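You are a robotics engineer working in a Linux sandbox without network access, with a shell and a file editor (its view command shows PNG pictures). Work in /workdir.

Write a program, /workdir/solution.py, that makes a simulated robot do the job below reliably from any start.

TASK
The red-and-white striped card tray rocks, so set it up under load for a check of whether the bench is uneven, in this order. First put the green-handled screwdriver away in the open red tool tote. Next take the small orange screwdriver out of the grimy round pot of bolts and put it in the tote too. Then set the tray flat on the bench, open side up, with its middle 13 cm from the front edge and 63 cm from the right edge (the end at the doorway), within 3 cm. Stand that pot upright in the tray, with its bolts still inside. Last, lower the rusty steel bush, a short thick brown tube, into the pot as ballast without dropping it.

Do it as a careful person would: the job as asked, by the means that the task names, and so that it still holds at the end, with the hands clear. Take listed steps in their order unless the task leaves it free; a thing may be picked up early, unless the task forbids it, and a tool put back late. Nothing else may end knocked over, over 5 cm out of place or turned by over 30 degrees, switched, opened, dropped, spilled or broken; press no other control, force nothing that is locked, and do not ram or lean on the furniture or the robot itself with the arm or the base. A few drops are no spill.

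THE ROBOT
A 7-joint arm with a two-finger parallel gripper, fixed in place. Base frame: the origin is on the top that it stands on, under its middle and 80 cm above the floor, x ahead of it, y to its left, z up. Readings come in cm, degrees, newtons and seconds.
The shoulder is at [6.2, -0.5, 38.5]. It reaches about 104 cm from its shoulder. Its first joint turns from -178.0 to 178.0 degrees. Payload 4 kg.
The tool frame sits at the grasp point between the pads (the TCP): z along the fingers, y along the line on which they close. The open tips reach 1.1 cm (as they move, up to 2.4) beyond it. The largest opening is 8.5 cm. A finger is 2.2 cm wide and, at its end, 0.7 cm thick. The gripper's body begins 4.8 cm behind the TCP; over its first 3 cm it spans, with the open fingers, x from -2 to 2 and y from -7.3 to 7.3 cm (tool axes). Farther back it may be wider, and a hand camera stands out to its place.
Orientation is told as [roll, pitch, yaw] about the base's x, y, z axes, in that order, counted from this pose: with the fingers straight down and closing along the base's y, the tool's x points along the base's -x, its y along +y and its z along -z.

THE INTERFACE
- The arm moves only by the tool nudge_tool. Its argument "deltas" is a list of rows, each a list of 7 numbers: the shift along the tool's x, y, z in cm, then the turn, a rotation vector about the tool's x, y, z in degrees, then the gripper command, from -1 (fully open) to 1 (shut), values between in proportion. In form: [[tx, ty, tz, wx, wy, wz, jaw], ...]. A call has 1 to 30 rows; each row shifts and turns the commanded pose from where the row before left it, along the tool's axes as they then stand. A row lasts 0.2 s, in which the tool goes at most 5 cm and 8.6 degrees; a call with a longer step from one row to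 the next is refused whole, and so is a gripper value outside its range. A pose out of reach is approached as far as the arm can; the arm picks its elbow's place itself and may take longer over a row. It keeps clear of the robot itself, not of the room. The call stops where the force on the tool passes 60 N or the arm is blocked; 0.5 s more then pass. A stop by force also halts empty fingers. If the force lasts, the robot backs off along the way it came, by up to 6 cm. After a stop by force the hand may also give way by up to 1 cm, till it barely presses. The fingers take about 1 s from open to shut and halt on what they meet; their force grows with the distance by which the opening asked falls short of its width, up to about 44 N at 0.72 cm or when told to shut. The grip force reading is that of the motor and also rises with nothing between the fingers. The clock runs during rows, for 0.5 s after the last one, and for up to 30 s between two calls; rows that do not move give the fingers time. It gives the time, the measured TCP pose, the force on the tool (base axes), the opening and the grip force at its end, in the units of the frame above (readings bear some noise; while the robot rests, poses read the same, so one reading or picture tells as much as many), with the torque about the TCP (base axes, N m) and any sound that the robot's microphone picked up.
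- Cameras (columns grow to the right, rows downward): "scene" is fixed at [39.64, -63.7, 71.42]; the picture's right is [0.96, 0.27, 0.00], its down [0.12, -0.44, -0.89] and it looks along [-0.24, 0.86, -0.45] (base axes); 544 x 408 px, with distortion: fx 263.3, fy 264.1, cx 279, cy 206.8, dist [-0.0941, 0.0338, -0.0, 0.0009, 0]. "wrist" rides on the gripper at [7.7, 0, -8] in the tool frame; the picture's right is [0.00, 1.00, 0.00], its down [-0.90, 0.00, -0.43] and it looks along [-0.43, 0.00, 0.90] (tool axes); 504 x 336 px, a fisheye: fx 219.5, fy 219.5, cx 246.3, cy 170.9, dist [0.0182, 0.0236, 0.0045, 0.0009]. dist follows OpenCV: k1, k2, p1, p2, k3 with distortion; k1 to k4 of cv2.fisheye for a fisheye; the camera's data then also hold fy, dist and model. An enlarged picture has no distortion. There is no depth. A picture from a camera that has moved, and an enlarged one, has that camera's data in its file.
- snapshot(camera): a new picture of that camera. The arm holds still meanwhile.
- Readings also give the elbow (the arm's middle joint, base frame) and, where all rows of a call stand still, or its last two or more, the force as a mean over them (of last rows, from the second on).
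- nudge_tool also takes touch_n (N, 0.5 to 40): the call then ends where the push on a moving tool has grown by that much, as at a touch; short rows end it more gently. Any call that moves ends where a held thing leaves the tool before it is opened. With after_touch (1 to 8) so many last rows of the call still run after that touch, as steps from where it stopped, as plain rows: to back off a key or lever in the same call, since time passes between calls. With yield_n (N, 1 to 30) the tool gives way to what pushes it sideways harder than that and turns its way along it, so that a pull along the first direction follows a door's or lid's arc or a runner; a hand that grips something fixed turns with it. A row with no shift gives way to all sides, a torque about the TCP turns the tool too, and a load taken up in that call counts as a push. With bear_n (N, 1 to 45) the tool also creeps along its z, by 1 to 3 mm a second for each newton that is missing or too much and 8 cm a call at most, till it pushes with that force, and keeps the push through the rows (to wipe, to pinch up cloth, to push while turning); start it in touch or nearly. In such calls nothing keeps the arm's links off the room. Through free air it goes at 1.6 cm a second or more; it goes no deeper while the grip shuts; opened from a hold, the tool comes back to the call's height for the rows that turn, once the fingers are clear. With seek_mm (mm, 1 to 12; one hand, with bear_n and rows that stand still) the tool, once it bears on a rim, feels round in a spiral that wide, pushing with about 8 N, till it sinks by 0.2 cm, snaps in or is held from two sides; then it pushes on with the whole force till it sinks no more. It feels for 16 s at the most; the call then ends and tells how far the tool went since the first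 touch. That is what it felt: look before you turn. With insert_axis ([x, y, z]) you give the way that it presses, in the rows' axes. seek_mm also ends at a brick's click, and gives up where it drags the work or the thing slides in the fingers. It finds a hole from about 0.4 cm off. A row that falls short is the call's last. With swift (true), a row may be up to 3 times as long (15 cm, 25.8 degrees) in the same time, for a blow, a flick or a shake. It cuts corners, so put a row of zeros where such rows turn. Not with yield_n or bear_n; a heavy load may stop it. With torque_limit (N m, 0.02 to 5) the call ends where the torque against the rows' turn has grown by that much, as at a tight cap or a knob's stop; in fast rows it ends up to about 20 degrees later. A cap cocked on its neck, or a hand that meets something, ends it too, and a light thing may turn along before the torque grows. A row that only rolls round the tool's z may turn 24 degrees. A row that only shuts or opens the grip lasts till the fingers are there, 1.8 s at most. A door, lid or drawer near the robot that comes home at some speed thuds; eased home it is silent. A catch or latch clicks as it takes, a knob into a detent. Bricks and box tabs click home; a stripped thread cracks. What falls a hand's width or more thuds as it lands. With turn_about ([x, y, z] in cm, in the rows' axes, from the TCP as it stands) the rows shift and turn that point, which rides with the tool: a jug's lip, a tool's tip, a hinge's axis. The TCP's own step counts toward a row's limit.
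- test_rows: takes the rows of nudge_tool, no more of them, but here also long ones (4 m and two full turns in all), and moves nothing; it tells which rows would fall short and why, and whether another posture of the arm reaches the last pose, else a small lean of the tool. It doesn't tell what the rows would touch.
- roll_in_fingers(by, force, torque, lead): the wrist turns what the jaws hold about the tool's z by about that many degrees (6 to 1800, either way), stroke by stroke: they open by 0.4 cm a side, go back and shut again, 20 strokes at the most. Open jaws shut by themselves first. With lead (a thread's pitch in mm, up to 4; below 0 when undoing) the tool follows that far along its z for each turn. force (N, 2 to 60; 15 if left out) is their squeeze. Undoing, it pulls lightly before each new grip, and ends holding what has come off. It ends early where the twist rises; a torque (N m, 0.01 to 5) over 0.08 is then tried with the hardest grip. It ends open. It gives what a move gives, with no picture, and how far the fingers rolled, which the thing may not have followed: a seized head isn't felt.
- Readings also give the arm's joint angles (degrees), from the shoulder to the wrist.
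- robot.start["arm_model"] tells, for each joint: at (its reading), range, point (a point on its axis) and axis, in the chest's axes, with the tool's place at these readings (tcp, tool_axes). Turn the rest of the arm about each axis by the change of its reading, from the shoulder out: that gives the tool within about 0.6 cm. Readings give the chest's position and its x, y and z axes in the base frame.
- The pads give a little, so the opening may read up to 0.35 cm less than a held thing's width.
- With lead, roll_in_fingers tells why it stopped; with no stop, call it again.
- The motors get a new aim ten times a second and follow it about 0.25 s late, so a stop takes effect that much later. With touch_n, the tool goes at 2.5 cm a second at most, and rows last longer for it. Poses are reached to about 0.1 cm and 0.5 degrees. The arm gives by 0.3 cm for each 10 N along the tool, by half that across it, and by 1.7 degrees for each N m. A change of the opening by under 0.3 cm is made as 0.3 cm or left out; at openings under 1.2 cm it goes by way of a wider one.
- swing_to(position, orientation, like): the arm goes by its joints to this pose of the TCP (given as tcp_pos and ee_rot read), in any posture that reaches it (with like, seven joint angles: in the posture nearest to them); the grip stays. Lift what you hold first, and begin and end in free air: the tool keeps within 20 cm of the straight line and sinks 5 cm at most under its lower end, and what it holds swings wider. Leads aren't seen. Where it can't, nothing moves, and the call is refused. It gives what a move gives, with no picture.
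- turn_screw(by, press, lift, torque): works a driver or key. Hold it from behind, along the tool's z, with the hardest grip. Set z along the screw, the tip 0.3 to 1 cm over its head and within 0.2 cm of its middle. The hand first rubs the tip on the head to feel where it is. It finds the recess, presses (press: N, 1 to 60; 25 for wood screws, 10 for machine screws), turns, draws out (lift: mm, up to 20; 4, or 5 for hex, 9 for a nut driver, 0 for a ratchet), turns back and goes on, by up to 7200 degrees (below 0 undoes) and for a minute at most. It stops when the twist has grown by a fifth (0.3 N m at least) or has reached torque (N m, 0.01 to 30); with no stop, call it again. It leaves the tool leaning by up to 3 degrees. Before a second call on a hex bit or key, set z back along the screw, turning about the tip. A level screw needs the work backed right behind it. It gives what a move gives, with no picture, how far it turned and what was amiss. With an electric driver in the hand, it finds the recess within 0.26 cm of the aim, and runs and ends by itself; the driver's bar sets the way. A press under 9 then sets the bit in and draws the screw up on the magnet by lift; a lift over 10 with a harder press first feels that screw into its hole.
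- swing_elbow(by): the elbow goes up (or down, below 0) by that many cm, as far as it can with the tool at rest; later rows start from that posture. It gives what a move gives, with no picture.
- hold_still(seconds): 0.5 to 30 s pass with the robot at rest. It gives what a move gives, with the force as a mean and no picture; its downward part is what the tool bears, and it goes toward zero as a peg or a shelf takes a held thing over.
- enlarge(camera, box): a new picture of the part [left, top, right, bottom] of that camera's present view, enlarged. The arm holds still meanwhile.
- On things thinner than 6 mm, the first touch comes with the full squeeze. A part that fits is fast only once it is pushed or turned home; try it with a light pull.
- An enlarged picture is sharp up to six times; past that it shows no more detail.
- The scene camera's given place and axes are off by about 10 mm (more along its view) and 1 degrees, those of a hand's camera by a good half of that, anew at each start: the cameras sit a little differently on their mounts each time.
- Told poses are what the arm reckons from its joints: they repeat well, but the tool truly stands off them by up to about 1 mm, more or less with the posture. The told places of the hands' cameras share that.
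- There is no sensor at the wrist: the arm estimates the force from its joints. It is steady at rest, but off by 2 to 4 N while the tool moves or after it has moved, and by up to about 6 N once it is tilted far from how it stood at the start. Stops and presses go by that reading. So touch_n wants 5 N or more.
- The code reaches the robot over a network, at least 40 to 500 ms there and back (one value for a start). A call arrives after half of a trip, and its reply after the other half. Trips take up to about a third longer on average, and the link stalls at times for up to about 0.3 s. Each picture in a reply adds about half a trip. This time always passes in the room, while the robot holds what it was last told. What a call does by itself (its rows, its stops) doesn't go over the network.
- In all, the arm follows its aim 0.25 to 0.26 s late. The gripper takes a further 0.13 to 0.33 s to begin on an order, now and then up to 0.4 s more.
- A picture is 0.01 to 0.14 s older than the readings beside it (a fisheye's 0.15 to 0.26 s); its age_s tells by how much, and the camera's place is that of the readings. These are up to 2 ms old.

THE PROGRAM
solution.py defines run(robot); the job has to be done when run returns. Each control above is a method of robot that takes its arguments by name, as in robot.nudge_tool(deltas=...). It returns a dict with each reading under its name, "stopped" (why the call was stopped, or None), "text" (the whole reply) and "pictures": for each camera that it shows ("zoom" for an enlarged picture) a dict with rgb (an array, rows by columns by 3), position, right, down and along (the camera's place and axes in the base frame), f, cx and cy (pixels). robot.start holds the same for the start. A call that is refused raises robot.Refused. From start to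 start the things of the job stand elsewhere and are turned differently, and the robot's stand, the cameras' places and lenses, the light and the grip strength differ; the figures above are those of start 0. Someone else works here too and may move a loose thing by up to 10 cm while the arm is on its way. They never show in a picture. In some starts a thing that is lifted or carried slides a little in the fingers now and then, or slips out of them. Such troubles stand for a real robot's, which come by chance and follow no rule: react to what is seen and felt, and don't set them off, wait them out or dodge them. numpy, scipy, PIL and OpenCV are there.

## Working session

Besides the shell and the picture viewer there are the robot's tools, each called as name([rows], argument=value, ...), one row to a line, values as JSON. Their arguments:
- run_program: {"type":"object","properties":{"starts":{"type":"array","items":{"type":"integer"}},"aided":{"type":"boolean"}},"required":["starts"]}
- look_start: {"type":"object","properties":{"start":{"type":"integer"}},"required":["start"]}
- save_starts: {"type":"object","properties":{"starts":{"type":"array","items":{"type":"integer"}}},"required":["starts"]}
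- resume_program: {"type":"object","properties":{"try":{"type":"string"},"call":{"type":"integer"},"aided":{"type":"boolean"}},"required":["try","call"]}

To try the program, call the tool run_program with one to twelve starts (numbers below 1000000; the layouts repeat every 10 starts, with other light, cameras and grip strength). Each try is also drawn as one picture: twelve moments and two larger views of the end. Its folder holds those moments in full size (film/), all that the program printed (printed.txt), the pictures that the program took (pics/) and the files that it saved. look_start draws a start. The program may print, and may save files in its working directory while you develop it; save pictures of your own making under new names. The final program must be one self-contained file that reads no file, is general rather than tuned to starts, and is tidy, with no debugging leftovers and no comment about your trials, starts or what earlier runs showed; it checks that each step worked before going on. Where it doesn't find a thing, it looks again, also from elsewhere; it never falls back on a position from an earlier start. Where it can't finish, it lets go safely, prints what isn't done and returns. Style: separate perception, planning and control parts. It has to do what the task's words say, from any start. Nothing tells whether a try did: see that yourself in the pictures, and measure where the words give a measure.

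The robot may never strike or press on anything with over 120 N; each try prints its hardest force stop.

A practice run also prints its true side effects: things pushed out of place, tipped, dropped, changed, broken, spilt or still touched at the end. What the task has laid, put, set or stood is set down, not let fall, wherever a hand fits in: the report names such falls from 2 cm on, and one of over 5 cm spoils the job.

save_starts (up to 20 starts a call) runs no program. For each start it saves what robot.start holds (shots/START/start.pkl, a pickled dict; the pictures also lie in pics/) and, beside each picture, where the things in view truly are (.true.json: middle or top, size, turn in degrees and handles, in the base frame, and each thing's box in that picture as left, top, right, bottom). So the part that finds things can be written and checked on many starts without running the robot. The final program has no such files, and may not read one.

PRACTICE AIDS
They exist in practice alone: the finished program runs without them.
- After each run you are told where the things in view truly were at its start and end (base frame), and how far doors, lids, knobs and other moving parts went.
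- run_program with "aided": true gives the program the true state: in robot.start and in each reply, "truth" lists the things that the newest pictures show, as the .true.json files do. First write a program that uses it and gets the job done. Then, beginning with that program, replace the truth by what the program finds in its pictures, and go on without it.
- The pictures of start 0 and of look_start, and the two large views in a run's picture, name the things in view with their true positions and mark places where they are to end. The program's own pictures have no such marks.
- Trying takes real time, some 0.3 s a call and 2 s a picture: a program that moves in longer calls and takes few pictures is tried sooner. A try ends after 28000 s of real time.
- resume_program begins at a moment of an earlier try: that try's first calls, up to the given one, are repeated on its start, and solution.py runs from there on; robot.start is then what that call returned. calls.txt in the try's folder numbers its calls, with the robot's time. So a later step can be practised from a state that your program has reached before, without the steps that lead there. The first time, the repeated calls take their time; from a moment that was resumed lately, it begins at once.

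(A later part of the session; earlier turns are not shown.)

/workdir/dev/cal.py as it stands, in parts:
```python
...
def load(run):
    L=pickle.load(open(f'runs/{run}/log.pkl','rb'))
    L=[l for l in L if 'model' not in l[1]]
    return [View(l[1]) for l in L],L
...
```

```bash
cd /workdir; cat src/2_perception.py; cat dev/base.py; cat dev/t1.py
```

```text
# =====================================================================================
# PERCEPTION: pictures in, poses out
# =====================================================================================

@dataclass
class Sighting:
    pose: np.ndarray
    edges: float  # how well the outline lies on edges in the pictures, up to 1
    colour: float  # how much of the thing has its colours, up to 1
    seen: float  # the share of the outline that is in view

    @property
    def score(self):
        return self.edges + 0.5 * self.colour


class View:
    """An enlarged (so undistorted) picture of the hand's camera, and where it was taken from."""

    def __init__(self, picture, tcp, axes, opening, mount):
        self.rgb, self.focal = picture["rgb"], float(picture["f"])
        self.centre = np.array([picture["cx"], picture["cy"]], float)
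        self.told_eye = np.array(picture["position"], float)
        self.told_axes = Rotation.from_matrix(
            np.column_stack([picture["right"], picture["down"], picture["along"]])).as_matrix()
        self.tcp, self.tool, self.opening = tcp, axes, opening
        self.cache = {}
        self.set_mount(mount)

    def set_mount(self, mount):
        """Correct the told pose by the camera's shift and turn on its mount."""
        self.eye = self.told_eye + self.told_axes @ mount[:3]
        self.axes = self.told_axes @ Rotation.from_rotvec(mount[3:], degrees=True).as_matrix()
        self.cache.pop("clear", None)

    def project(self, points):
        local = (points - self.eye) @ self.axes
        return self.centre + self.focal * local[..., :2] / np.maximum(local[..., 2:], 0.5)

    def rays(self, pixels):
        return unit(np.insert((pixels - self.centre) / self.focal, 2, 1.0, axis=-1) @ self.axes.T)

    def on_level(self, pixels, z):
        """Where the rays through these pixels meet the level z."""
        rays = self.rays(np.asarray(pixels, float))
        return self.eye + rays * (z - self.eye[2]) / np.minimum(rays[..., 2:], -0.05)

    def sample(self, image, pixels):
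        """Values of an image at an (n, m, 2) array of pixels; 0 outside of it."""
        pixels = np.ascontiguousarray(pixels, np.float32)
        return cv2.remap(image, pixels, None, cv2.INTER_LINEAR, borderMode=cv2.BORDER_CONSTANT)

    def cached(self, key, make):
        if key not in self.cache:
            self.cache[key] = make()
        return self.cache[key]

    def clear(self):
        """1 where the hand doesn't hide the room, else 0."""
        def make():
            mask = np.ones(self.rgb.shape[:2], np.uint8)
            for part in Hand.finger_parts(self.opening) + Hand.body_parts()[:2]:
                pixels = self.project(part @ self.tool.T + self.tcp)
                cv2.fillConvexPoly(mask, cv2.convexHull(np.round(pixels).astype(np.int32)), 0)
            return cv2.erode(mask, np.ones((7, 7), np.uint8)).astype(np.float32)
        return self.cached("clear", make)

    def edge_field(self, blur, sharp):
        """Edge directions as double-angle vectors, their length levelling off or (sharp) not."""
        def make():
            image = cv2.GaussianBlur(np.sqrt(self.rgb.astype(np.float32) / 255), (0, 0), blur)
            dx, dy = (cv2.Sobel(image, cv2.CV_32F, i, 1 - i) * (blur + 0.4) * 2.5 / 8 for i in (1, 0))
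            xx, yy, xy = (dx * dx).mean(axis=2), (dy * dy).mean(axis=2), (dx * dy).mean(axis=2)
            power = xx + yy
            weight = (power + 0.02 ** 2) ** -0.75 if sharp else 1 / (power + 0.025 ** 2)
            return np.dstack([(xx - yy) * weight, 2 * xy * weight])
        return self.cached(("edges", blur, sharp), make)

    def edge_support(self, points, tangents, blur_cm, sharp=False):
        """How strongly an edge runs through each point along its tangent, and whether it is in view."""
        pixels = self.project(points)
        way = unit(self.project(points + 0.05 * tangents) - pixels)
        blur = blur_cm * self.focal / np.linalg.norm(points[len(points) // 2, 0] - self.eye)
        blur = min((0.7, 1.0, 1.5, 2.2, 3.3, 5.0, 7.5), key=lambda b: abs(np.log(b / blur)))
        field = self.sample(self.edge_field(blur, sharp), pixels)
        support = field[..., 0] * (way[..., 1] ** 2 - way[..., 0] ** 2) - field[..., 1] * 2 * way.prod(axis=-1)
        return support, self.sample(self.clear(), pixels)

    def colour(self, name):
        return self.cached(name, lambda: colour_map(self.rgb, name))

    def colour_at(self, name, points):
        pixels = self.project(points)
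        return self.sample(self.colour(name), pixels), self.sample(self.clear(), pixels)


def ramp(value, low, high):
    return np.clip((value - low) / (high - low), 0, 1)


def colour_map(rgb, name):
    """How much each pixel has the named colour, from 0 to 1."""
    r, g, b = cv2.split(cv2.GaussianBlur(rgb.astype(np.float32), (0, 0), 0.8) + 3.0)
    if name == "red":
        return ramp(r / np.maximum(g, b), 1.2, 1.5) * ramp(b / g, 0.66, 0.78)
    if name == "green":
        return ramp(g / r, 1.04, 1.2) * ramp(g / b, 1.02, 1.15)
    if name == "orange":
        return ramp(r / g, 1.5, 1.75) * ramp(g / b, 1.15, 1.3) * ramp(r, 90, 130)
    if name == "grey":
        return ramp(b / r, 0.72, 0.86) * ramp(g, 170, 130)
    if name == "cream":
        return ramp(g, 85, 125) * ramp(r / g, 1.3, 1.2)
    if name == "brown":
        return ramp(r / b, 1.12, 1.28) * ramp(r / g, 1.5, 1.35) * ramp(g, 40, 62) * ramp(g, 150, 120)
    if name == "dark":
        return ramp(g, 105, 75)
    if name == "stripes":
        near = np.ones((7, 7), np.uint8)
        red = ramp(r / np.maximum(g, b), 1.3, 1.7) * ramp(r, 60, 90)
        return cv2.dilate(red, near) * cv2.dilate(colour_map(rgb, "cream"), near)
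    raise KeyError(name)


def blobs(view, colour, min_area):
    """Pixel lists of the patches of a colour, the largest first."""
    mask = (view.colour(colour) * view.clear() > 0.5).astype(np.uint8)
    count, labels, stats, _ = cv2.connectedComponentsWithStats(
        cv2.morphologyEx(mask, cv2.MORPH_CLOSE, np.ones((5, 5), np.uint8)))
    order = [i for i in 1 + np.argsort(-stats[1:count, cv2.CC_STAT_AREA]) if stats[i, cv2.CC_STAT_AREA] >= min_area]
    return [np.argwhere(labels == i)[:, ::-1].astype(float) for i in order[:8]]


# ---- the camera's mount

def image_features(view):
    grey = (255 * (cv2.cvtColor(view.rgb, cv2.COLOR_RGB2GRAY) / 255.0) ** 0.6).astype(np.uint8)
    sift = cv2.SIFT_create(2500, contrastThreshold=0.01, enable_precise_upscale=True)
    keys, descriptors = sift.detectAndCompute(grey, view.clear().astype(np.uint8))
    if descriptors is None or len(keys) < 2:
        return None
    return np.array([k.pt for k in keys]), np.sqrt(descriptors / descriptors.sum(axis=1, keepdims=True))


def epipolar_error(a, b, pixels_a, pixels_b):
    """By how many pixels matched features miss being rays that meet."""
    rays_a, rays_b, baseline = a.rays(pixels_a), b.rays(pixels_b), unit(b.eye - a.eye)
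    plane_a, plane_b = np.cross(baseline, rays_a), np.cross(baseline, rays_b)
    scale = np.sqrt((plane_a ** 2).sum(axis=1) / b.focal ** 2 + (plane_b ** 2).sum(axis=1) / a.focal ** 2)
    return (plane_a * rays_b).sum(axis=1) / scale


def calibrate_mount(views):
    """The camera's offset on its mount that makes the views agree, and how many features then do."""
    features, matches = [image_features(view) for view in views], []
    for i, j in itertools.combinations(range(len(views)), 2):
        if features[i] is None or features[j] is None or np.linalg.norm(views[i].eye - views[j].eye) < 3:
            continue
        pairs = cv2.BFMatcher().knnMatch(features[i][1], features[j][1], k=2)
        good = [best for best, second in pairs if best.distance < 0.8 * second.distance]
        a, b = features[i][0][[m.queryIdx for m in good]], features[j][0][[m.trainIdx for m in good]]
        likely = np.abs(epipolar_error(views[i], views[j], a, b)) < 0.06 * views[i].focal
        if likely.sum() > 5:
            matches.append((views[i], views[j], a[likely], b[likely]))

    def residuals(mount):
        for view in views:
            view.set_mount(mount)
        return np.concatenate([epipolar_error(*match) for match in matches] + [mount])

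    mount = np.zeros(6)
    for scale in (4.0, 1.5, 0.5):
        mount = least_squares(residuals, mount, loss="cauchy", f_scale=scale).x
    return mount, int((np.abs(residuals(mount)[:-6]) < 1.0).sum())


# ---- fitting a shape to views

def edge_scores(shape, views, poses, blur_cm, sharp=False):
    """For each pose, the mean edge support of the shape's outline, and the share of it in view."""
    axes, total, weight, whole = axes_of(poses), 0.0, 0.0, 0.0
    back = axes.transpose(0, 2, 1)
    for view in views:
        points, tangents, shows = shape.outline(np.einsum("nij,nj->ni", back, view.eye - poses[:, :3]))
        support, clear = view.edge_support(points @ back + poses[:, None, :3], tangents @ back, blur_cm, sharp)
        total = total + (support * clear * shows).sum(axis=1)
        weight = weight + (clear * shows).sum(axis=1)
        whole = np.maximum(whole, shows.sum(axis=1))
    return total / np.maximum(weight, 0.4 * whole + 1e-6), np.minimum(weight / (whole + 1e-6), 1.0)


def colour_scores(shape, views, poses):
    """For each pose, how well the shape's colours are there, as the geometric mean over them."""
    back, score = axes_of(poses).transpose(0, 2, 1), 1.0
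    for name, patch in shape.paint:
        samples = [view.colour_at(name, patch @ back + poses[:, None, :3]) for view in views]
        total = sum((value * clear).sum(axis=1) for value, clear in samples)
        score = score * total / np.maximum(sum(clear.sum(axis=1) for _, clear in samples), 0.4 * len(patch))
    return score ** (1 / len(shape.paint))


def in_batches(score, poses):
    return np.concatenate([score(poses[i:i + 1500]) for i in range(0, len(poses), 1500)])


def match_scores(shape, views, poses, blur_cm):
    return in_batches(lambda p: edge_scores(shape, views, p, blur_cm)[0] + 0.5 * colour_scores(shape, views, p), poses)


def assess(shape, views, pose):
    edges, seen = edge_scores(shape, views, pose[None], 0.06)
    return Sighting(pose, float(edges[0]), float(colour_scores(shape, views, pose[None])[0]), float(seen[0]))


def climb(score, pose, free, step, finest, reach):
    """Pattern search over the free entries of a pose; a turn is scaled to move the far end by a step."""
    moves = np.zeros((3 ** len(free), 6))
    moves[:, free] = list(itertools.product((0, -1, 1), repeat=len(free)))
    moves[:, 3:] *= np.degrees(1 / reach)
    for _ in range(60):
        best = np.argmax(score(pose + step * moves))
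        pose = pose + step * moves[best]
        if best == 0:
            step /= 2
            if step < finest:
                break
    return pose


def refine(shape, views, pose, free, blur_cm=0.25):
    """Slide a pose onto the edges, from a coarse blur down to a fine one."""
    for blur in (0.6, 0.25, 0.1):
        if blur <= blur_cm:
            pose = climb(lambda p: match_scores(shape, views, p, blur), pose, free, blur, blur / 2, shape.reach)
    pose = climb(lambda p: edge_scores(shape, views, p, 0.04, True)[0] + 0.1 * colour_scores(shape, views, p),
                 pose, free, 0.08, 0.01, shape.reach)
    return assess(shape, views, pose)


def pose_grid(centre, radius, step, z, yaws=(0.0,), pitch=0.0):
    ticks = np.arange(-radius, radius + step / 2, step)
    grid = np.stack(np.meshgrid(ticks, ticks, [0.0], yaws, [pitch], [0.0]), axis=-1).reshape(-1, 6)
    return grid[np.hypot(grid[:, X], grid[:, Y]) <= radius] + (centre[0], centre[1], z, 0, 0, 0)


def peaks(poses, scores, count, apart):
    """The best few poses that lie apart from each other."""
    found, scores = [], scores.copy()
    while len(found) < count and np.isfinite(scores).any():
        found.append(poses[np.argmax(scores)])
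        scores[np.linalg.norm(poses[:, :2] - found[-1][:2], axis=1) < apart] = -np.inf
    return found


def best_of(sightings):
    return max(sightings, key=lambda s: s.score, default=None)


def with_colour(shape, views, poses, least):
    """The poses at which the shape's colours show well enough to look for its edges."""
    return poses[in_batches(lambda p: colour_scores(shape, views, p), poses) >= least]


def search_grid(shape, views, poses, free, blur_cm, least_colour):
    poses = with_colour(shape, views, poses, least_colour)
    if not len(poses):
        return None
    starts = peaks(poses, match_scores(shape, views, poses, blur_cm), 4, 1.5)
    return best_of(refine(shape, views, pose, free, blur_cm) for pose in starts)


# ---- the things

def red_patch(view):
    """The middle of the largest red patch, taken to be at the height of the tote's walls, and its area."""
    patches = blobs(view, "red", 200)
    if not patches:
        return None, 0.0
    points = view.on_level(patches[0], Tote.WALL)
    area = (np.linalg.norm(points - view.eye, axis=1) ** 2).sum() / view.focal ** 2
    return np.median(points, axis=0), area


def find_tote(views, centre, radius):
    poses = pose_grid(centre, radius, 1.5, 0.0, np.arange(-90.0, 90.0, 5.0))
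    scores = in_batches(lambda p: colour_scores(TOTE, views, p), poses)
    poses = poses[np.argsort(-scores)[:1500]]
    starts = peaks(poses, match_scores(TOTE, views, poses, 0.6), 4, 2.0)
    return best_of(refine(TOTE, views, pose, [X, Y, YAW], 0.6) for pose in starts)


def find_tray(views, centre, radius):
    spots = pose_grid(centre, radius, 1.0, 0.0)
    stripes = [view.on_level(np.argwhere(view.colour("stripes") > 0.5)[::20, ::-1], 1.1) for view in views]
    near = sum((np.linalg.norm(spots[:, None, :2] - s[None, :, :2], axis=2) < Tray.reach).sum(axis=1) for s in stripes)
    spots = spots[np.argsort(-near)[:700]]
    poses = np.vstack([spots + yaw * np.eye(6)[YAW] for yaw in np.arange(-90.0, 90.0, 5.0)])
    return search_grid(TRAY, views, poses, [X, Y, YAW], 0.6, 0.15)


def find_pot(views, centre, radius):
    return search_grid(POT, views, pose_grid(centre, radius, 0.3, 0.0), [X, Y], 0.1, 0.4)


def find_standing_bush(views, centre, radius):
    return search_grid(BUSH, views, pose_grid(centre, radius, 0.3, 3.3), [X, Y], 0.1, 0.35)


def find_lying_bush(views, centre, radius):
    poses = pose_grid(centre, radius, 0.6, 2.1, np.arange(-90.0, 90.0, 12.0), 90.0)
    return search_grid(BUSH, views, poses, [X, Y, YAW], 0.25, 0.35)


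def meeting_point(eyes, rays):
    """The point nearest to some rays, and its largest distance from them."""
    across = np.eye(3) - rays[:, :, None] * rays[:, None, :]
    point = np.linalg.solve(across.sum(axis=0) + 1e-9 * np.eye(3), np.einsum("nij,nj->i", across, eyes))
    return point, np.linalg.norm(np.einsum("nij,nj->ni", across, point - eyes), axis=1).max()


def colour_spots(views, colour, areas, centre, radius):
    """Points at which two views see a patch of that colour and size (in cm^2), best agreeing first."""
    rays = []
    for view in views:
        per_cm2 = (view.focal / np.linalg.norm(view.eye - np.r_[centre[:2], 2.0])) ** 2
        patches = [p for p in blobs(view, colour, 0.5 * areas[0] * per_cm2) if len(p) < 2 * areas[1] * per_cm2]
        rays.append([view.rays(patch.mean(axis=0)) for patch in patches])
    spots = []
    for i, j in itertools.combinations(range(len(views)), 2):
        for pair in itertools.product(rays[i], rays[j]):
            point, miss = meeting_point(np.array([views[i].eye, views[j].eye]), np.array(pair))
            if miss < 1.5 and -3 < point[2] < 14 and np.linalg.norm(point[:2] - centre[:2]) < radius:
                spots.append(np.r_[point[:2], max(point[2], 0.8), miss])
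    spots = np.array(spots).reshape(-1, 4)
    return [spot[:3] for spot in peaks(spots, -spots[:, 3], 5, 1.5)]


def find_screwdriver(shape, views, centre, radius):
    """Find the coloured part in two views, then the way in which the rest points."""
    colour, patch = shape.paint[0]
    area = np.ptp(patch[:, 2]) * 2 * shape.sections[0][2]
    turns = np.array(list(itertools.product(np.arange(0.0, 360.0, 4.0), np.arange(62.0, 146.0, 6.0), [0.0])))
    sightings = []
    for spot in colour_spots(views, colour, (0.5 * area, 1.5 * area), centre, radius):
        poses = np.hstack([np.zeros_like(turns), turns])
        ways = axes_of(poses)[:, :, 2]
        poses[:, :3] = spot - patch[:, 2].mean() * ways
        poses = poses[poses[:, Z] + shape.sections[-1][1] * ways[:, 2] > -2.0]
        scores = match_scores(shape, views, poses, 0.25)
        for _ in range(2):
            start = poses[np.argmax(scores)]
            scores[np.abs(wrap(poses[:, YAW] - start[YAW])) < 30] = -np.inf
            sightings.append(refine(shape, views, start, [X, Y, Z, YAW, PITCH]))
    return best_of(sightings)


# ---- the bench

@dataclass
class Bench:
    corner: np.ndarray  # where the front edge meets the right edge
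    azimuth: float  # along the front edge, towards the right

    def point(self, from_right, from_front):
        return (self.corner - np.multiply.outer(from_right, heading(self.azimuth))
                + np.multiply.outer(from_front, heading(self.azimuth + 90)))

    def measure(self, points):
        """Distances from the right edge and from the front edge."""
        offset = points - self.corner
        return -offset @ heading(self.azimuth), offset @ heading(self.azimuth + 90)


def border_scores(views, lines, span, blur_cm, sharp=False):
    """How well lines (x, y, 0, azimuth, ...) are borders with the dark top on their left alone."""
    ways, left = heading(lines[:, YAW])[:, None], heading(lines[:, YAW] + 90)[:, None]
    points = lines[:, None, :3] + span[:, None] * ways
    total, weight = 0.0, 0.0
    for view in views:
        support, clear = view.edge_support(points, np.broadcast_to(ways, points.shape), blur_cm, sharp)
        inside = view.colour_at("dark", points + 0.8 * left)[0] * (1 - view.colour_at("red", points + 0.8 * left)[0])
        outside = np.mean([1 - view.colour_at("dark", points - d * left)[0] for d in (1.5, 5.0, 10.0)], axis=0)
        total, weight = total + (clear * inside * outside * support).sum(axis=1), weight + clear.sum(axis=1)
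    return total / np.maximum(weight, len(span))


def find_border(views, lines, span, free):
    line = lines[np.argmax(in_batches(lambda p: border_scores(views, p, span, 0.6), lines))]
    for blur, sharp in ((0.25, False), (0.08, True)):
        line = climb(lambda p: border_scores(views, p, span, blur, sharp), line, free, 2 * blur, blur / 4, np.ptp(span))
    return line, float(border_scores(views, line[None], span, 0.25)[0])


def find_bench(views, tote):
    """The bench's front right corner. The robot and the tote both stand on the bench, the tote further right."""
    middle, rough = 0.6 * tote[:3], azimuth_of(tote)
    lines = np.array([np.r_[middle + d * heading(rough + 90), rough + a, 0, 0]
                      for d in np.arange(-40.0, 0.0, 0.6) for a in np.arange(-30.0, 30.0, 0.8)])
    front, front_score = find_border(views, lines, np.linspace(-40, 50, 61), [X, Y, YAW])
    lines = np.array([np.r_[front[:3] + d * heading(front[YAW]), front[YAW] + 90, 0, 0]
                      for d in np.arange(10.0, 110.0, 0.4)])
    right, right_score = find_border(views, lines, np.linspace(0.5, 55, 50), [X, Y])
    along = (right[:3] - front[:3]) @ heading(front[YAW])
    return Bench(front[:3] + along * heading(front[YAW]), front[YAW]), min(front_score, right_score)


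import numpy as np, pickle
from scipy.spatial.transform import Rotation as Ro
np.set_printoptions(suppress=True,precision=2,linewidth=200)
R0=np.diag([-1.,1,-1])
def rot(e): return Ro.from_euler('xyz',e,degrees=True).as_matrix()@R0
class A:
    def __init__(s,robot):
        s.r=robot; s.last=robot.start; s.jaw=-1; s.log=[]
    def pose(s): return np.array(s.last['tcp_pos'],float),rot(s.last['ee_rot'])
    def rows(s,p,R,step=4):
        p0,Ra=s.pose(); p=np.array(p,float)
        rv=Ro.from_matrix(Ra.T@R).as_rotvec()
        n=int(max(1,np.ceil(np.linalg.norm(p-p0)/step),np.ceil(np.degrees(np.linalg.norm(rv))/8)))
        rows=[]
        for i in range(n):
            Ri=Ra@Ro.from_rotvec(rv*i/n).as_matrix()
            rows.append([float(x) for x in [*(Ri.T@(p-p0)/n),*np.degrees(rv/n),s.jaw]])
        return rows
    def go(s,p,R,step=4,**kw):
        rows=s.rows(p,R,step)
        for i in range(0,len(rows),30):
            s.last=s.r.nudge_tool(deltas=rows[i:i+30],**kw)
        l=s.last
        print('go',np.array(p),l['tcp_pos'],l['ee_rot'],l['stopped'],l['time'],l['joint angles'],'F',l['force'],'w',l['gripper_width'],l['gripper_force'])
    def grip(s,w):
        s.jaw=float(np.clip(1-2*w/8.5,-1,1))
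        s.last=s.r.nudge_tool(deltas=[[0,0,0,0,0,0,s.jaw]]*2)
        print('grip',w,s.last['gripper_width'],s.last['gripper_force'],s.last['time'],s.last['force'])
    def zoom(s,box,cam='wrist'):
        z=s.r.enlarge(camera=cam,box=[int(b) for b in box])
        s.log.append((s.pose(),z['pictures']['zoom'],z.get('truth')))
        return z
    def snap(s,cam='wrist'):
        z=s.r.snapshot(camera=cam)
        s.log.append((s.pose(),z['pictures'][cam],z.get('truth')))
        return z
    def save(s): pickle.dump(s.log,open('log.pkl','wb'))
def proj(c,P):
    d=np.array(P)-c['position']; return np.array([c['cx']+c['f']*(d@c['right'])/(d@c['along']),c['cy']+c['f']*(d@c['down'])/(d@c['along'])])
class Kin:
    def __init__(s,st):
        m=st['arm_model']; s.at=np.array(m['at']); s.pt=np.array(m['point'])+st['chest position']; s.ax=np.array(m['axis']); s.ax/=np.linalg.norm(s.ax,axis=1)[:,None]
        s.tcp=np.array(m['tcp'])+st['chest position']; s.R=np.array(m['tool_axes']).T; s.rng=np.array(m['range'])
    def fk(s,q,jac=False):
        R=np.eye(3); t=np.zeros(3); P=[];Ax=[]
        for i in range(7):
            P.append(R@s.pt[i]+t); Ax.append(R@s.ax[i])
            Ri=Ro.from_rotvec(s.ax[i]*np.radians(q[i]-s.at[i])).as_matrix()
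            t=t+R@(s.pt[i]-Ri@s.pt[i]); R=R@Ri
        p=R@s.tcp+t
        if jac: return p,R@s.R,np.array(P),np.array(Ax)
        return p,R@s.R
    def ik(s,p,R):
        p=np.array(p,float)
        w=p-31*R[:,2]
        az=np.degrees(np.arctan2(w[1],w[0]-6))
        q=np.array([az,30,0,80,0,60,0.])
        _,R1=s.fk(q); M=R1.T@R
        q[6]=-np.degrees(np.arctan2(M[1,0]-M[0,1],M[0,0]+M[1,1]))
        for it in range(60):
            a,B,P,Ax=s.fk(q,True)
            e=np.r_[p-a,30*Ro.from_matrix(R@B.T).as_rotvec()]
            if np.linalg.norm(e)<0.01: break
            J=np.c_[np.cross(Ax,a-P),30*Ax].T; J[:,2]=0
            d=J.T@np.linalg.solve(J@J.T+2*np.eye(6),e)
            q+=np.degrees(d)*min(1,0.4/np.abs(d).max())
        q=(q+180)%360-180
        return q,np.linalg.norm(e)
def eul(R): return Ro.from_matrix(R@R0).as_euler('xyz',degrees=True)
def swing(a,k,p,R):
    q,e=k.ik(p,R)
    try:
        a.last=a.r.swing_to(position=[float(x) for x in p],orientation=[float(x) for x in eul(R)],like=[float(x) for x in q])
    except a.r.Refused as ex: print('refused',ex)
    l=a.last
    print('swing',np.array(p),q,round(e,2),l['tcp_pos'],l['ee_rot'],l['stopped'],l['time'],l['joint angles'])
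def lean(yaw,az,t):
    ax=np.array([np.sin(np.radians(az)),-np.cos(np.radians(az)),0])
    return Ro.from_rotvec(ax*np.radians(t)).as_matrix()@rot([0,0,yaw])
def truth(rep,name,key='centre'):
    for t in rep['truth']:
        if t['name']==name and key in t: return t
def goj(a,k,p,R,**kw):
    p0,Ra=a.pose(); p=np.array(p,float)
    q0,_=k.ik(p0,Ra); q1,e=k.ik(p,R)
    if e>0.1: print('UNREACH',p,e)
    n=int(max(1,np.ceil(np.linalg.norm(p-p0)/4),np.ceil(np.abs(q1-q0).sum()/4)))
    Rs=[k.fk(q0+(q1-q0)*i/n)[1] for i in range(n+1)]; Rs[0]=Ra; Rs[-1]=R
    ang=np.r_[0,np.cumsum([np.degrees(Ro.from_matrix(Rs[i].T@Rs[i+1]).magnitude()) for i in range(n)])]
    m=int(max(1,np.ceil(np.linalg.norm(p-p0)/4),np.ceil(ang[-1]/7)))
    Rs=[k.fk(q0+(q1-q0)*i/m)[1] for i in range(m+1)]; Rs[0]=Ra; Rs[-1]=R
    rows=[[float(x) for x in [*(Rs[i].T@(p-p0)/m),*Ro.from_matrix(Rs[i].T@Rs[i+1]).as_rotvec(degrees=True),a.jaw]] for i in range(m)]
    for i in range(0,m,30): a.last=a.r.nudge_tool(deltas=rows[i:i+30],**kw)
    l=a.last
    print('goj',np.array(p),l['tcp_pos'],l['ee_rot'],l['stopped'],l['time'],l['joint angles'],'F',l['force'],'w',l['gripper_width'],l['gripper_force'])
CAM=np.array([7.7,0,-8.1])
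def look_pose(T,dist,R,off=12):
    d=np.array([-np.sin(np.radians(off)),0,np.cos(np.radians(off))])
    return np.array(T)-R@(CAM+dist*d),R
def shoot(a,half,off=12):
    a.last=a.r.hold_still(seconds=0.5)
    cy=170.9-219.5*np.radians(25.5-off); h=219.5*np.radians(half)
    return a.zoom([246-h,max(0,cy-h),246+h,max(0,cy-h)+2*h])
import sys,pickle,time
src=open('src/1_geometry.py').read()+open('src/2_perception.py').read(); exec(src)
np.set_printoptions(suppress=True,precision=2,linewidth=200)
def show(n,s,t0,tr=None):
    print('  ',n,None if s is None else (s.pose,round(s.edges,2),round(s.colour,2),round(s.seen,2)),'err',None if tr is None or s is None else s.pose[:2]-tr[:2],round(time.time()-t0,1))
for st in sys.argv[1:]:
    L=[l for l in pickle.load(open(f'runs/005_start{st}/log.pkl','rb')) if 'model' not in l[1]]
    T={t['name'].split()[-1] if 'screw' not in t['name'] else t['name'].split()[-2]:np.array(t['centre']) for l in L for t in l[2] if 'centre' in t}
    V=[View(l[1],l[0][0],l[0][1],8.5,np.zeros(6)) for l in L]
    m,n=calibrate_mount(V[:6]); print(st,m,n,[ (None if p is None else p.round(0),round(a)) for p,a in map(red_patch,V[:1])])
    for v in V: v.set_mount(m)
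    t=time.time(); to=find_tote(V[:6],T['tote']+5,18); show('tote',to,t,T['tote'])
    t=time.time(); b,s=find_bench(V[:6],to.pose); print('   bench',b,s,b.point(63,13),round(time.time()-t,1))
    c=b.point(63,13)
    for n,f,k,vs in(('tray',find_tray,'tray',V[10:12]),('pot',find_pot,'pot',V[6:8]),('bush',find_standing_bush,'bush',V[8:10]),('lying',find_lying_bush,'bush',V[8:10]),
          ('green',lambda *a:find_screwdriver(GREEN,*a),'green',V[10:12]),('orange',lambda *a:find_screwdriver(ORANGE,*a),'orange',V[6:8])):
        t=time.time(); show(n,f(V[1:4],c,35),t,T[k])
        t=time.time(); show(n+' near',f(vs,T[k],12),t,T[k])
```

View /workdir/start0/pics/000_scene.png

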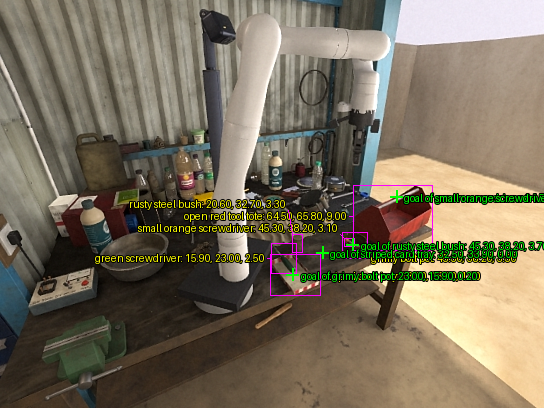

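```bash
cd /workdir; ls runs/005_start0 runs/005_start0/pics; cat solution.py | tail -50; cat dev/geo4.py; cat dev/mont.py; python3 -c "
import json;print(json.dumps(json.load(open('shots/0/pics/000_scene.true.json')))[:3000])"; ls shots/0 shots/0/pics
```

```text
runs/005_start0:
cal.pkl
calls.txt
film
film.png
log.pkl
pics
printed.txt
solution.py

runs/005_start0/pics:
000_scene.json
000_scene.png
000_wrist.json
000_wrist.png
003_wrist.json
003_wrist.png
005_zoom.json
005_zoom.png
008_zoom.json
008_zoom.png
012_zoom.json
012_zoom.png
016_zoom.json
016_zoom.png
019_zoom.json
019_zoom.png
023_zoom.json
023_zoom.png
028_zoom.json
028_zoom.png
031_zoom.json
031_zoom.png
035_zoom.json
035_zoom.png
039_zoom.json
039_zoom.png
042_zoom.json
042_zoom.png
046_zoom.json
046_zoom.png
        a.last=a.r.swing_to(position=[float(x) for x in p],orientation=[float(x) for x in eul(R)],like=[float(x) for x in q])
    except a.r.Refused as ex: print('refused',ex)
    l=a.last
    print('swing',np.array(p),q,round(e,2),l['tcp_pos'],l['ee_rot'],l['stopped'],l['time'],l['joint angles'])
def lean(yaw,az,t):
    ax=np.array([np.sin(np.radians(az)),-np.cos(np.radians(az)),0])
    return Ro.from_rotvec(ax*np.radians(t)).as_matrix()@rot([0,0,yaw])
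def truth(rep,name,key='centre'):
    for t in rep['truth']:
        if t['name']==name and key in t: return t
def goj(a,k,p,R,**kw):
    p0,Ra=a.pose(); p=np.array(p,float)
    q0,_=k.ik(p0,Ra); q1,e=k.ik(p,R)
    if e>0.1: print('UNREACH',p,e)
    n=int(max(1,np.ceil(np.linalg.norm(p-p0)/4),np.ceil(np.abs(q1-q0).sum()/4)))
    Rs=[k.fk(q0+(q1-q0)*i/n)[1] for i in range(n+1)]; Rs[0]=Ra; Rs[-1]=R
    ang=np.r_[0,np.cumsum([np.degrees(Ro.from_matrix(Rs[i].T@Rs[i+1]).magnitude()) for i in range(n)])]
    m=int(max(1,np.ceil(np.linalg.norm(p-p0)/4),np.ceil(ang[-1]/7)))
    Rs=[k.fk(q0+(q1-q0)*i/m)[1] for i in range(m+1)]; Rs[0]=Ra; Rs[-1]=R
    rows=[[float(x) for x in [*(Rs[i].T@(p-p0)/m),*Ro.from_matrix(Rs[i].T@Rs[i+1]).as_rotvec(degrees=True),a.jaw]] for i in range(m)]
    for i in range(0,m,30): a.last=a.r.nudge_tool(deltas=rows[i:i+30],**kw)
    l=a.last
    print('goj',np.array(p),l['tcp_pos'],l['ee_rot'],l['stopped'],l['time'],l['joint angles'],'F',l['force'],'w',l['gripper_width'],l['gripper_force'])
CAM=np.array([7.7,0,-8.1])
def look_pose(T,dist,R,off=12):
    d=np.array([-np.sin(np.radians(off)),0,np.cos(np.radians(off))])
    return np.array(T)-R@(CAM+dist*d),R
def shoot(a,half,off=12):
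    a.last=a.r.hold_still(seconds=0.5)
    cy=170.9-219.5*np.radians(25.5-off); h=219.5*np.radians(half)
    return a.zoom([246-h,max(0,cy-h),246+h,max(0,cy-h)+2*h])
def run(robot):
    a=A(robot); k=Kin(robot.start)
    st=robot.start
    tote=np.array(truth(st,'open red tool tote')['centre'])
    az=np.degrees(np.arctan2(tote[1],tote[0])); d=np.array([np.cos(np.radians(az)),np.sin(np.radians(az)),0])
    p0=np.array(st['tcp_pos']); az0=np.degrees(np.arctan2(p0[1],p0[0]-6))
    swing(a,k,[6+48*np.cos(np.radians(az0)),48*np.sin(np.radians(az0)),48],lean(az0+180,az0,25)); a.snap(); shoot(a,40,20)
    tc=tote*[1,1,0]
    for T,dist,laz,t,spin in [(42*d,48,0,10,180),(50*d,46,90,20,-90),(50*d,46,-90,20,90),(tc,52,-30,38,140),(tc,52,30,38,220)]:
        goj(a,k,*look_pose(T,dist,lean(az+spin,az+laz,t))); z=shoot(a,33)
    for name,dist,half,views in [('grimy bolt pot',27,17,[(0,0,105),(-75,20,180)]),('rusty steel bush',27,17,[(0,0,180),(90,20,-90)]),('striped card tray',30,27,[(0,0,-90),(0,0,180)])]:
        T=truth(st,name)
        if T is None: continue
        T=np.array(T['centre'])
        for laz,t,spin in views:
            p,R=look_pose(T,dist,lean(az+spin,az+laz,t))
            p[2]=max(p[2],22)
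            goj(a,k,p,R); shoot(a,half)
    a.save()
import sys; sys.path.insert(0,'dev')
from geo2 import *
from scipy.optimize import least_squares, minimize
import time
def pose(v,gam,sig):
    Rr=Ro.from_euler('xyz',[v[4],v[5],v[3]],degrees=True).as_matrix()
    return v[:3],Rr,Rr@tool_in_rod(gam,sig)
def evalp(W,gam,s,sig,H,obj,depth,n=6):
    T=np.vstack([W[i]+(W[i+1]-W[i])*t for i in range(len(W)-1) for t in np.arange(n)/n]+[W[-1]])
    Rr=Ro.from_euler('xyz',T[:,[4,5,3]],degrees=True).as_matrix(); R=Rr@tool_in_rod(gam,sig)
    Q=(H-[0,0,depth])@R.transpose(0,2,1)+T[:,None,:3]; O=(obj-[s,0,0])@Rr.transpose(0,2,1)+T[:,None,:3]
    return T,R,Q,O
def run(W0,gam0,s0,sig,obj,w,depth,margin,zmax,seed):
    H=hand(w); H=H[H[:,2]>-24][::2]; obj=obj[::2]
    rng=np.random.default_rng(seed); sc=np.tile([1,1,1,5,5,5.],len(W0)); sc=np.r_[sc,5,1]
    x0=np.r_[np.array(W0,float).ravel(),gam0,s0]; x0=x0+rng.normal(size=len(x0))*sc*(0.7 if seed else 0)
    def res(u,show=False):
        x=u*sc; W=x[:-2].reshape(-1,6); gam,s=x[-2:]
        T,R,Q,O=evalp(W,gam,s,sig,H,obj,depth)
        dq=tote(Q); do=tote(O); do[-1]=np.minimum(do[-1],9.7-np.abs(O[-1,:,1]))
        r=[np.sqrt((np.maximum(0,margin-dq)**4).sum(1)+1e-9),np.sqrt((np.maximum(0,margin-.4-do)**4).sum(1)+1e-9)]
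        low=np.minimum(Q[...,2].min(1),O[...,2].min(1))
        wr=T[:,:3]-32.2*R[:,:,2]+[95,0,0]; reach=np.linalg.norm(wr-[6.2,0,38.5],axis=1)
        r+=[5*np.maximum(0,.3-low),[5*(low[-1]-.3),5*max(0,W[-1,2]-zmax),5*max(0,O[-1,-4:,2].mean()-2.0),2*max(0,22-W[0,2]),3*max(0,2.2-s),max(0,gam-32)],np.maximum(0,reach-69),0.01*np.diff(W/sc[:6],axis=0).ravel()]
        if show: print(np.round(W,1),'\ngam',gam.round(1),'s',s.round(2),'hand',dq.min().round(2),'obj',do.min().round(2),'reach',reach.max().round(1),R[-1,:,2],'\n',dq.min(1).round(1))
        return np.concatenate(r)
    r=least_squares(res,x0/sc,max_nfev=60,diff_step=None,x_scale=1.0)
    return r.cost,lambda:res(r.x,True)
if __name__=='__main__':
    out=[run([(-6,-9,22,15,-10,0),(-6,-7,12,40,-15,0),(-6,-6,7,60,-20,0),(-6,-5,2.8,60,-20,0)],20,3.5,-1,GREEN,3.3,1.2,1.3,3.3,sd) for sd in range(6)]
    out.sort(key=lambda t:t[0]); print([round(o[0],2) for o in out])
    for o in out[:2]: o[1]()
import sys, cv2, numpy as np
def mont(files, cols, out, scale=1.0, labels=True):
    ims=[cv2.imread(f) if isinstance(f,str) else f for f in files]
    h=max(i.shape[0] for i in ims); w=max(i.shape[1] for i in ims)
    rows=(len(ims)+cols-1)//cols
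    M=np.zeros((rows*h,cols*w,3),np.uint8)
    for k,i in enumerate(ims):
        r,c=divmod(k,cols)
        M[r*h:r*h+i.shape[0],c*w:c*w+i.shape[1]]=i
        if labels:
            t=files[k][-28:] if isinstance(files[k],str) else str(k)
            cv2.putText(M,t,(c*w+3,r*h+14),0,0.45,(0,255,255),1)
    if scale!=1: M=cv2.resize(M,None,fx=scale,fy=scale,interpolation=cv2.INTER_AREA if scale<1 else cv2.INTER_CUBIC)
    cv2.imwrite(out,M)
if __name__=='__main__':
    mont(sys.argv[4:],int(sys.argv[2]),sys.argv[1],float(sys.argv[3]))
{"time_s": 0.0, "things": [{"name": "green screwdriver", "centre": [15.9, 23.0, 2.5], "size": [20.1, 2.4, 2.8], "yaw": 135.0, "tilt": 4, "foot_top_z": [0.4, 4.5], "box": [271, 243, 296, 273]}, {"name": "open red tool tote", "centre": [64.5, 65.8, 9.0], "size": [41.2, 20.0, 18.0], "yaw": 53.0, "tilt": 0, "foot_top_z": [0.0, 18.0], "box": [353, 185, 432, 250]}, {"name": "small orange screwdriver", "centre": [45.3, 38.2, 3.1], "size": [1.6, 1.6, 10.0], "yaw": 60.0, "tilt": 58, "foot_top_z": [-0.5, 6.7], "box": [344, 238, 354, 246]}, {"name": "striped card tray", "centre": [23.0, 15.9, 1.1], "size": [18.8, 10.8, 2.1], "yaw": 135.0, "tilt": 0, "foot_top_z": [0.0, 2.1], "box": [270, 254, 320, 295]}, {"name": "bench front strip", "top": [32.5, 33.9, 0.0], "size": [116.0, 25.0], "yaw": 45.0}, {"name": "grimy bolt pot", "centre": [45.3, 38.2, 3.3], "size": [10.2, 10.2, 6.6], "yaw": 45.0, "tilt": 0, "foot_top_z": [0.0, 6.6], "box": [342, 232, 367, 258]}, {"name": "striped card tray", "top": [23.0, 15.9, 0.2], "size": [17.0, 9.0], "yaw": 135.0}, {"name": "rusty steel bush", "centre": [20.6, 32.7, 3.3], "size": [4.2, 4.2, 6.6], "yaw": 156.0, "tilt": 0, "foot_top_z": [0.0, 6.6], "box": [292, 234, 302, 252]}]}
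shots/0:
pics
start.pkl

shots/0/pics:
000_scene.json
000_scene.png
000_scene.true.json
000_wrist.json
000_wrist.png
000_wrist.true.json
```

```bash
cd /workdir; python3 dev/mont.py view/a.png 4 0.9 $(ls runs/005_start0/pics/*zoom.png)
```

```text
(no output)
```

View /workdir/view/a.png

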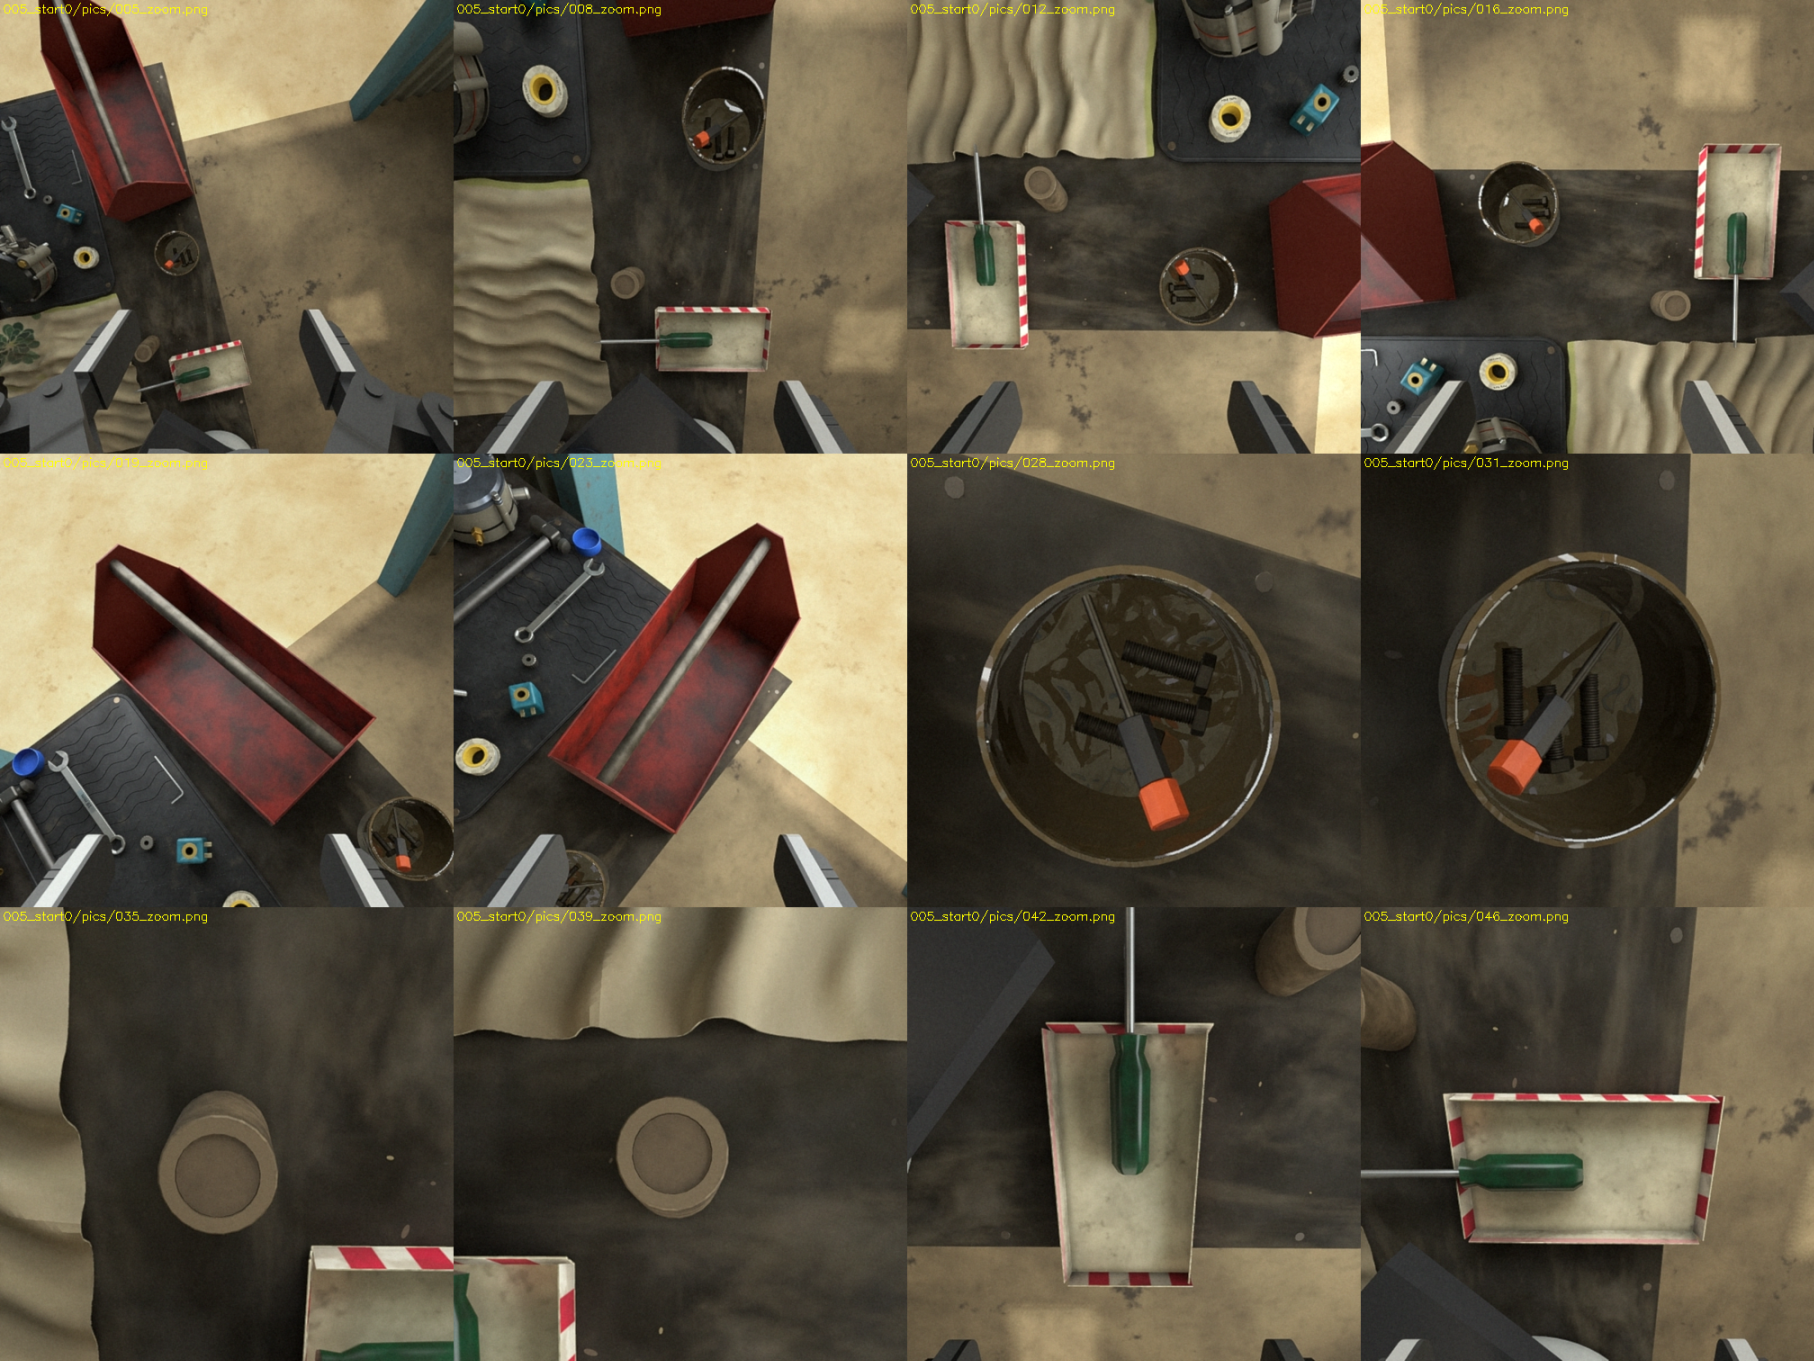

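```bash
cd /workdir; python3 -c "
import pickle,numpy as np
np.set_printoptions(suppress=True,precision=3)
for s in (0,1,8):
    st=pickle.load(open(f'shots/{s}/start.pkl','rb'))
    print(st.keys())
    m=st['arm_model']
    for k in m: print(k,np.array(m[k]) if not isinstance(m[k],str) else m[k])
    print(st['chest position'],st['tcp_pos'],st['ee_rot'],st['joint angles'])
    print({k:v for k,v in st['pictures']['wrist'].items() if k!='rgb'})
" | head -120; cat runs/005_start0/pics/028_zoom.json; head -30 runs/005_start0/calls.txt
```

```text
dict_keys(['stopped', 'text', 'time', 'tcp_pos', 'ee_rot', 'force', 'moment', 'gripper_width', 'gripper_force', 'joint angles', 'elbow', 'chest position', 'chest axes', 'pictures', 'arm_model'])
at [ 18.64  13.69 -16.97  77.91   3.95  88.99 144.76]
range [[-175.  175.]
 [-126.  126.]
 [-175.  175.]
 [   2.  145.]
 [-175.  175.]
 [-117.  117.]
 [-175.  175.]]
point [[  6.     0.   -12.83]
 [  6.17  -0.51   0.  ]
 [ 11.09   0.48  20.44]
 [ 15.44   2.59  40.93]
 [ 32.1   15.13  40.6 ]
 [ 40.74  21.25  40.41]
 [ 40.73  21.27  23.67]]
axis [[ 0.     0.     1.   ]
 [-0.32   0.948  0.   ]
 [-0.224 -0.076 -0.972]
 [-0.574  0.816  0.069]
 [-0.817 -0.577  0.018]
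 [-0.577  0.817  0.   ]
 [ 0.    -0.     1.   ]]
slides [False False False False False False False]
tcp [40.72 21.27  9.46]
tool_axes [[-1.  0.  0.]
 [ 0.  1.  0.]
 [-0.  0. -1.]]
[-0.01, -0.0, 38.48] [40.71, 21.26, 47.94] [0.0, 0.0, 0.0] [18.6, 13.7, -17.0, 77.9, 3.9, 89.0, 144.8]
{'position': array([32.97, 21.2 , 56.04]), 'right': array([0.002, 1.   , 0.   ]), 'down': array([ 0.903, -0.002,  0.429]), 'along': array([ 0.429, -0.   , -0.903]), 'f': 219.5, 'cx': 246.3, 'cy': 170.9, 'fy': 219.5, 'dist': array([0.018, 0.024, 0.004, 0.001]), 'model': 'fisheye', 'age_s': 0.222}
dict_keys(['stopped', 'text', 'time', 'tcp_pos', 'ee_rot', 'force', 'moment', 'gripper_width', 'gripper_force', 'joint angles', 'elbow', 'chest position', 'chest axes', 'pictures', 'arm_model'])
at [ -10.65   13.1    27.65   76.83   -6.04   91.49 -142.44]
range [[-175.  175.]
 [-126.  126.]
 [-175.  175.]
 [   2.  145.]
 [-175.  175.]
 [-117.  117.]
 [-175.  175.]]
point [[  6.     0.   -12.83]
 [  5.9   -0.53   0.  ]
 [ 10.47  -2.04  20.49]
 [ 15.54  -2.42  40.92]
 [ 32.45 -14.61  41.4 ]
 [ 40.86 -21.04  41.68]
 [ 40.88 -21.03  24.94]]
axis [[ 0.     0.     1.   ]
 [ 0.185  0.983  0.   ]
 [-0.223  0.042 -0.974]
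 [ 0.608  0.787 -0.105]
 [-0.793  0.609 -0.026]
 [ 0.609  0.793  0.   ]
 [-0.     0.     1.   ]]
slides [False False False False False False False]
tcp [ 40.89 -21.04  10.73]
tool_axes [[-1.    -0.001 -0.   ]
 [-0.001  1.    -0.   ]
 [ 0.    -0.    -1.   ]]
[0.0, 0.01, 38.48] [40.88, -21.04, 49.22] [0.0, 0.0, 0.0] [-10.7, 13.1, 27.7, 76.8, -6.0, 91.5, -142.4]
{'position': array([ 33.14, -21.04,  57.32]), 'right': array([-0.002,  1.   ,  0.002]), 'down': array([0.902, 0.001, 0.431]), 'along': array([ 0.431,  0.002, -0.902]), 'f': 219.5, 'cx': 246.3, 'cy': 170.9, 'fy': 219.5, 'dist': array([0.018, 0.024, 0.004, 0.001]), 'model': 'fisheye', 'age_s': 0.247}
dict_keys(['stopped', 'text', 'time', 'tcp_pos', 'ee_rot', 'force', 'moment', 'gripper_width', 'gripper_force', 'joint angles', 'elbow', 'chest position', 'chest axes', 'pictures', 'arm_model'])
at [  30.64   14.07   48.96   80.86  -10.57   89.73 -162.5 ]
range [[-175.  175.]
 [-126.  126.]
 [-175.  175.]
 [   2.  145.]
 [-175.  175.]
 [-117.  117.]
 [-175.  175.]]
point [[  6.     0.   -12.83]
 [  6.27  -0.46   0.  ]
 [ 11.     1.6   20.41]
 [ 15.59   4.8   40.7 ]
 [ 35.65  -0.87  40.51]
 [ 45.76  -4.03  40.47]
 [ 45.79  -4.02  23.73]]
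axis [[ 0.     0.     1.   ]
 [-0.51   0.86   0.   ]
 [-0.209 -0.124 -0.97 ]
 [ 0.295  0.938 -0.183]
 [-0.954  0.3    0.004]
 [ 0.3    0.954  0.   ]
 [-0.001  0.     1.   ]]
slides [False False False False False False False]
tcp [45.8  -4.02  9.52]
tool_axes [[-1.    -0.    -0.001]
 [-0.     1.    -0.   ]
 [ 0.001 -0.    -1.   ]]
[0.01, 0.0, 38.49] [45.82, -4.03, 47.99] [0.0, -0.1, 0.0] [30.6, 14.1, 49.0, 80.9, -10.6, 89.7, -162.5]
{'position': array([37.95, -4.07, 56.01]), 'right': array([-0.002,  1.   , -0.001]), 'down': array([0.902, 0.002, 0.432]), 'along': array([ 0.432, -0.   , -0.902]), 'f': 219.5, 'cx': 246.3, 'cy': 170.9, 'fy': 219.5, 'dist': array([0.018, 0.024, 0.004, 0.001]), 'model': 'fisheye', 'age_s': 0.189}
{"position": [50.23, 35.42, 30.1], "right": [-0.4893, -0.8722, -0.0007], "down": [-0.7892, 0.4424, 0.4261], "along": [-0.3713, 0.2089, -0.9047], "f": 746.5, "cx": 255.0, "cy": 454.0, "age_s": 0.239}1 8.0 s swing_to
2 8.2 s snapshot
3 9.4 s hold_still
4 9.6 s enlarge
5 11.7 s nudge_tool
6 12.8 s hold_still
7 13.0 s enlarge
8 16.7 s nudge_tool
9 17.9 s hold_still
10 18.0 s enlarge
11 24.5 s nudge_tool
12 25.6 s hold_still
13 25.8 s enlarge
14 28.2 s nudge_tool
15 29.4 s hold_still
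16 29.6 s enlarge
17 33.3 s nudge_tool
18 34.5 s hold_still
19 34.6 s enlarge
20 39.0 s nudge_tool
21 40.1 s hold_still
22 40.3 s enlarge
23 43.4 s nudge_tool
24 44.6 s hold_still
25 44.8 s enlarge
26 46.7 s nudge_tool
27 47.9 s hold_still
28 48.1 s enlarge
29 51.7 s nudge_tool
30 52.9 s hold_still
```

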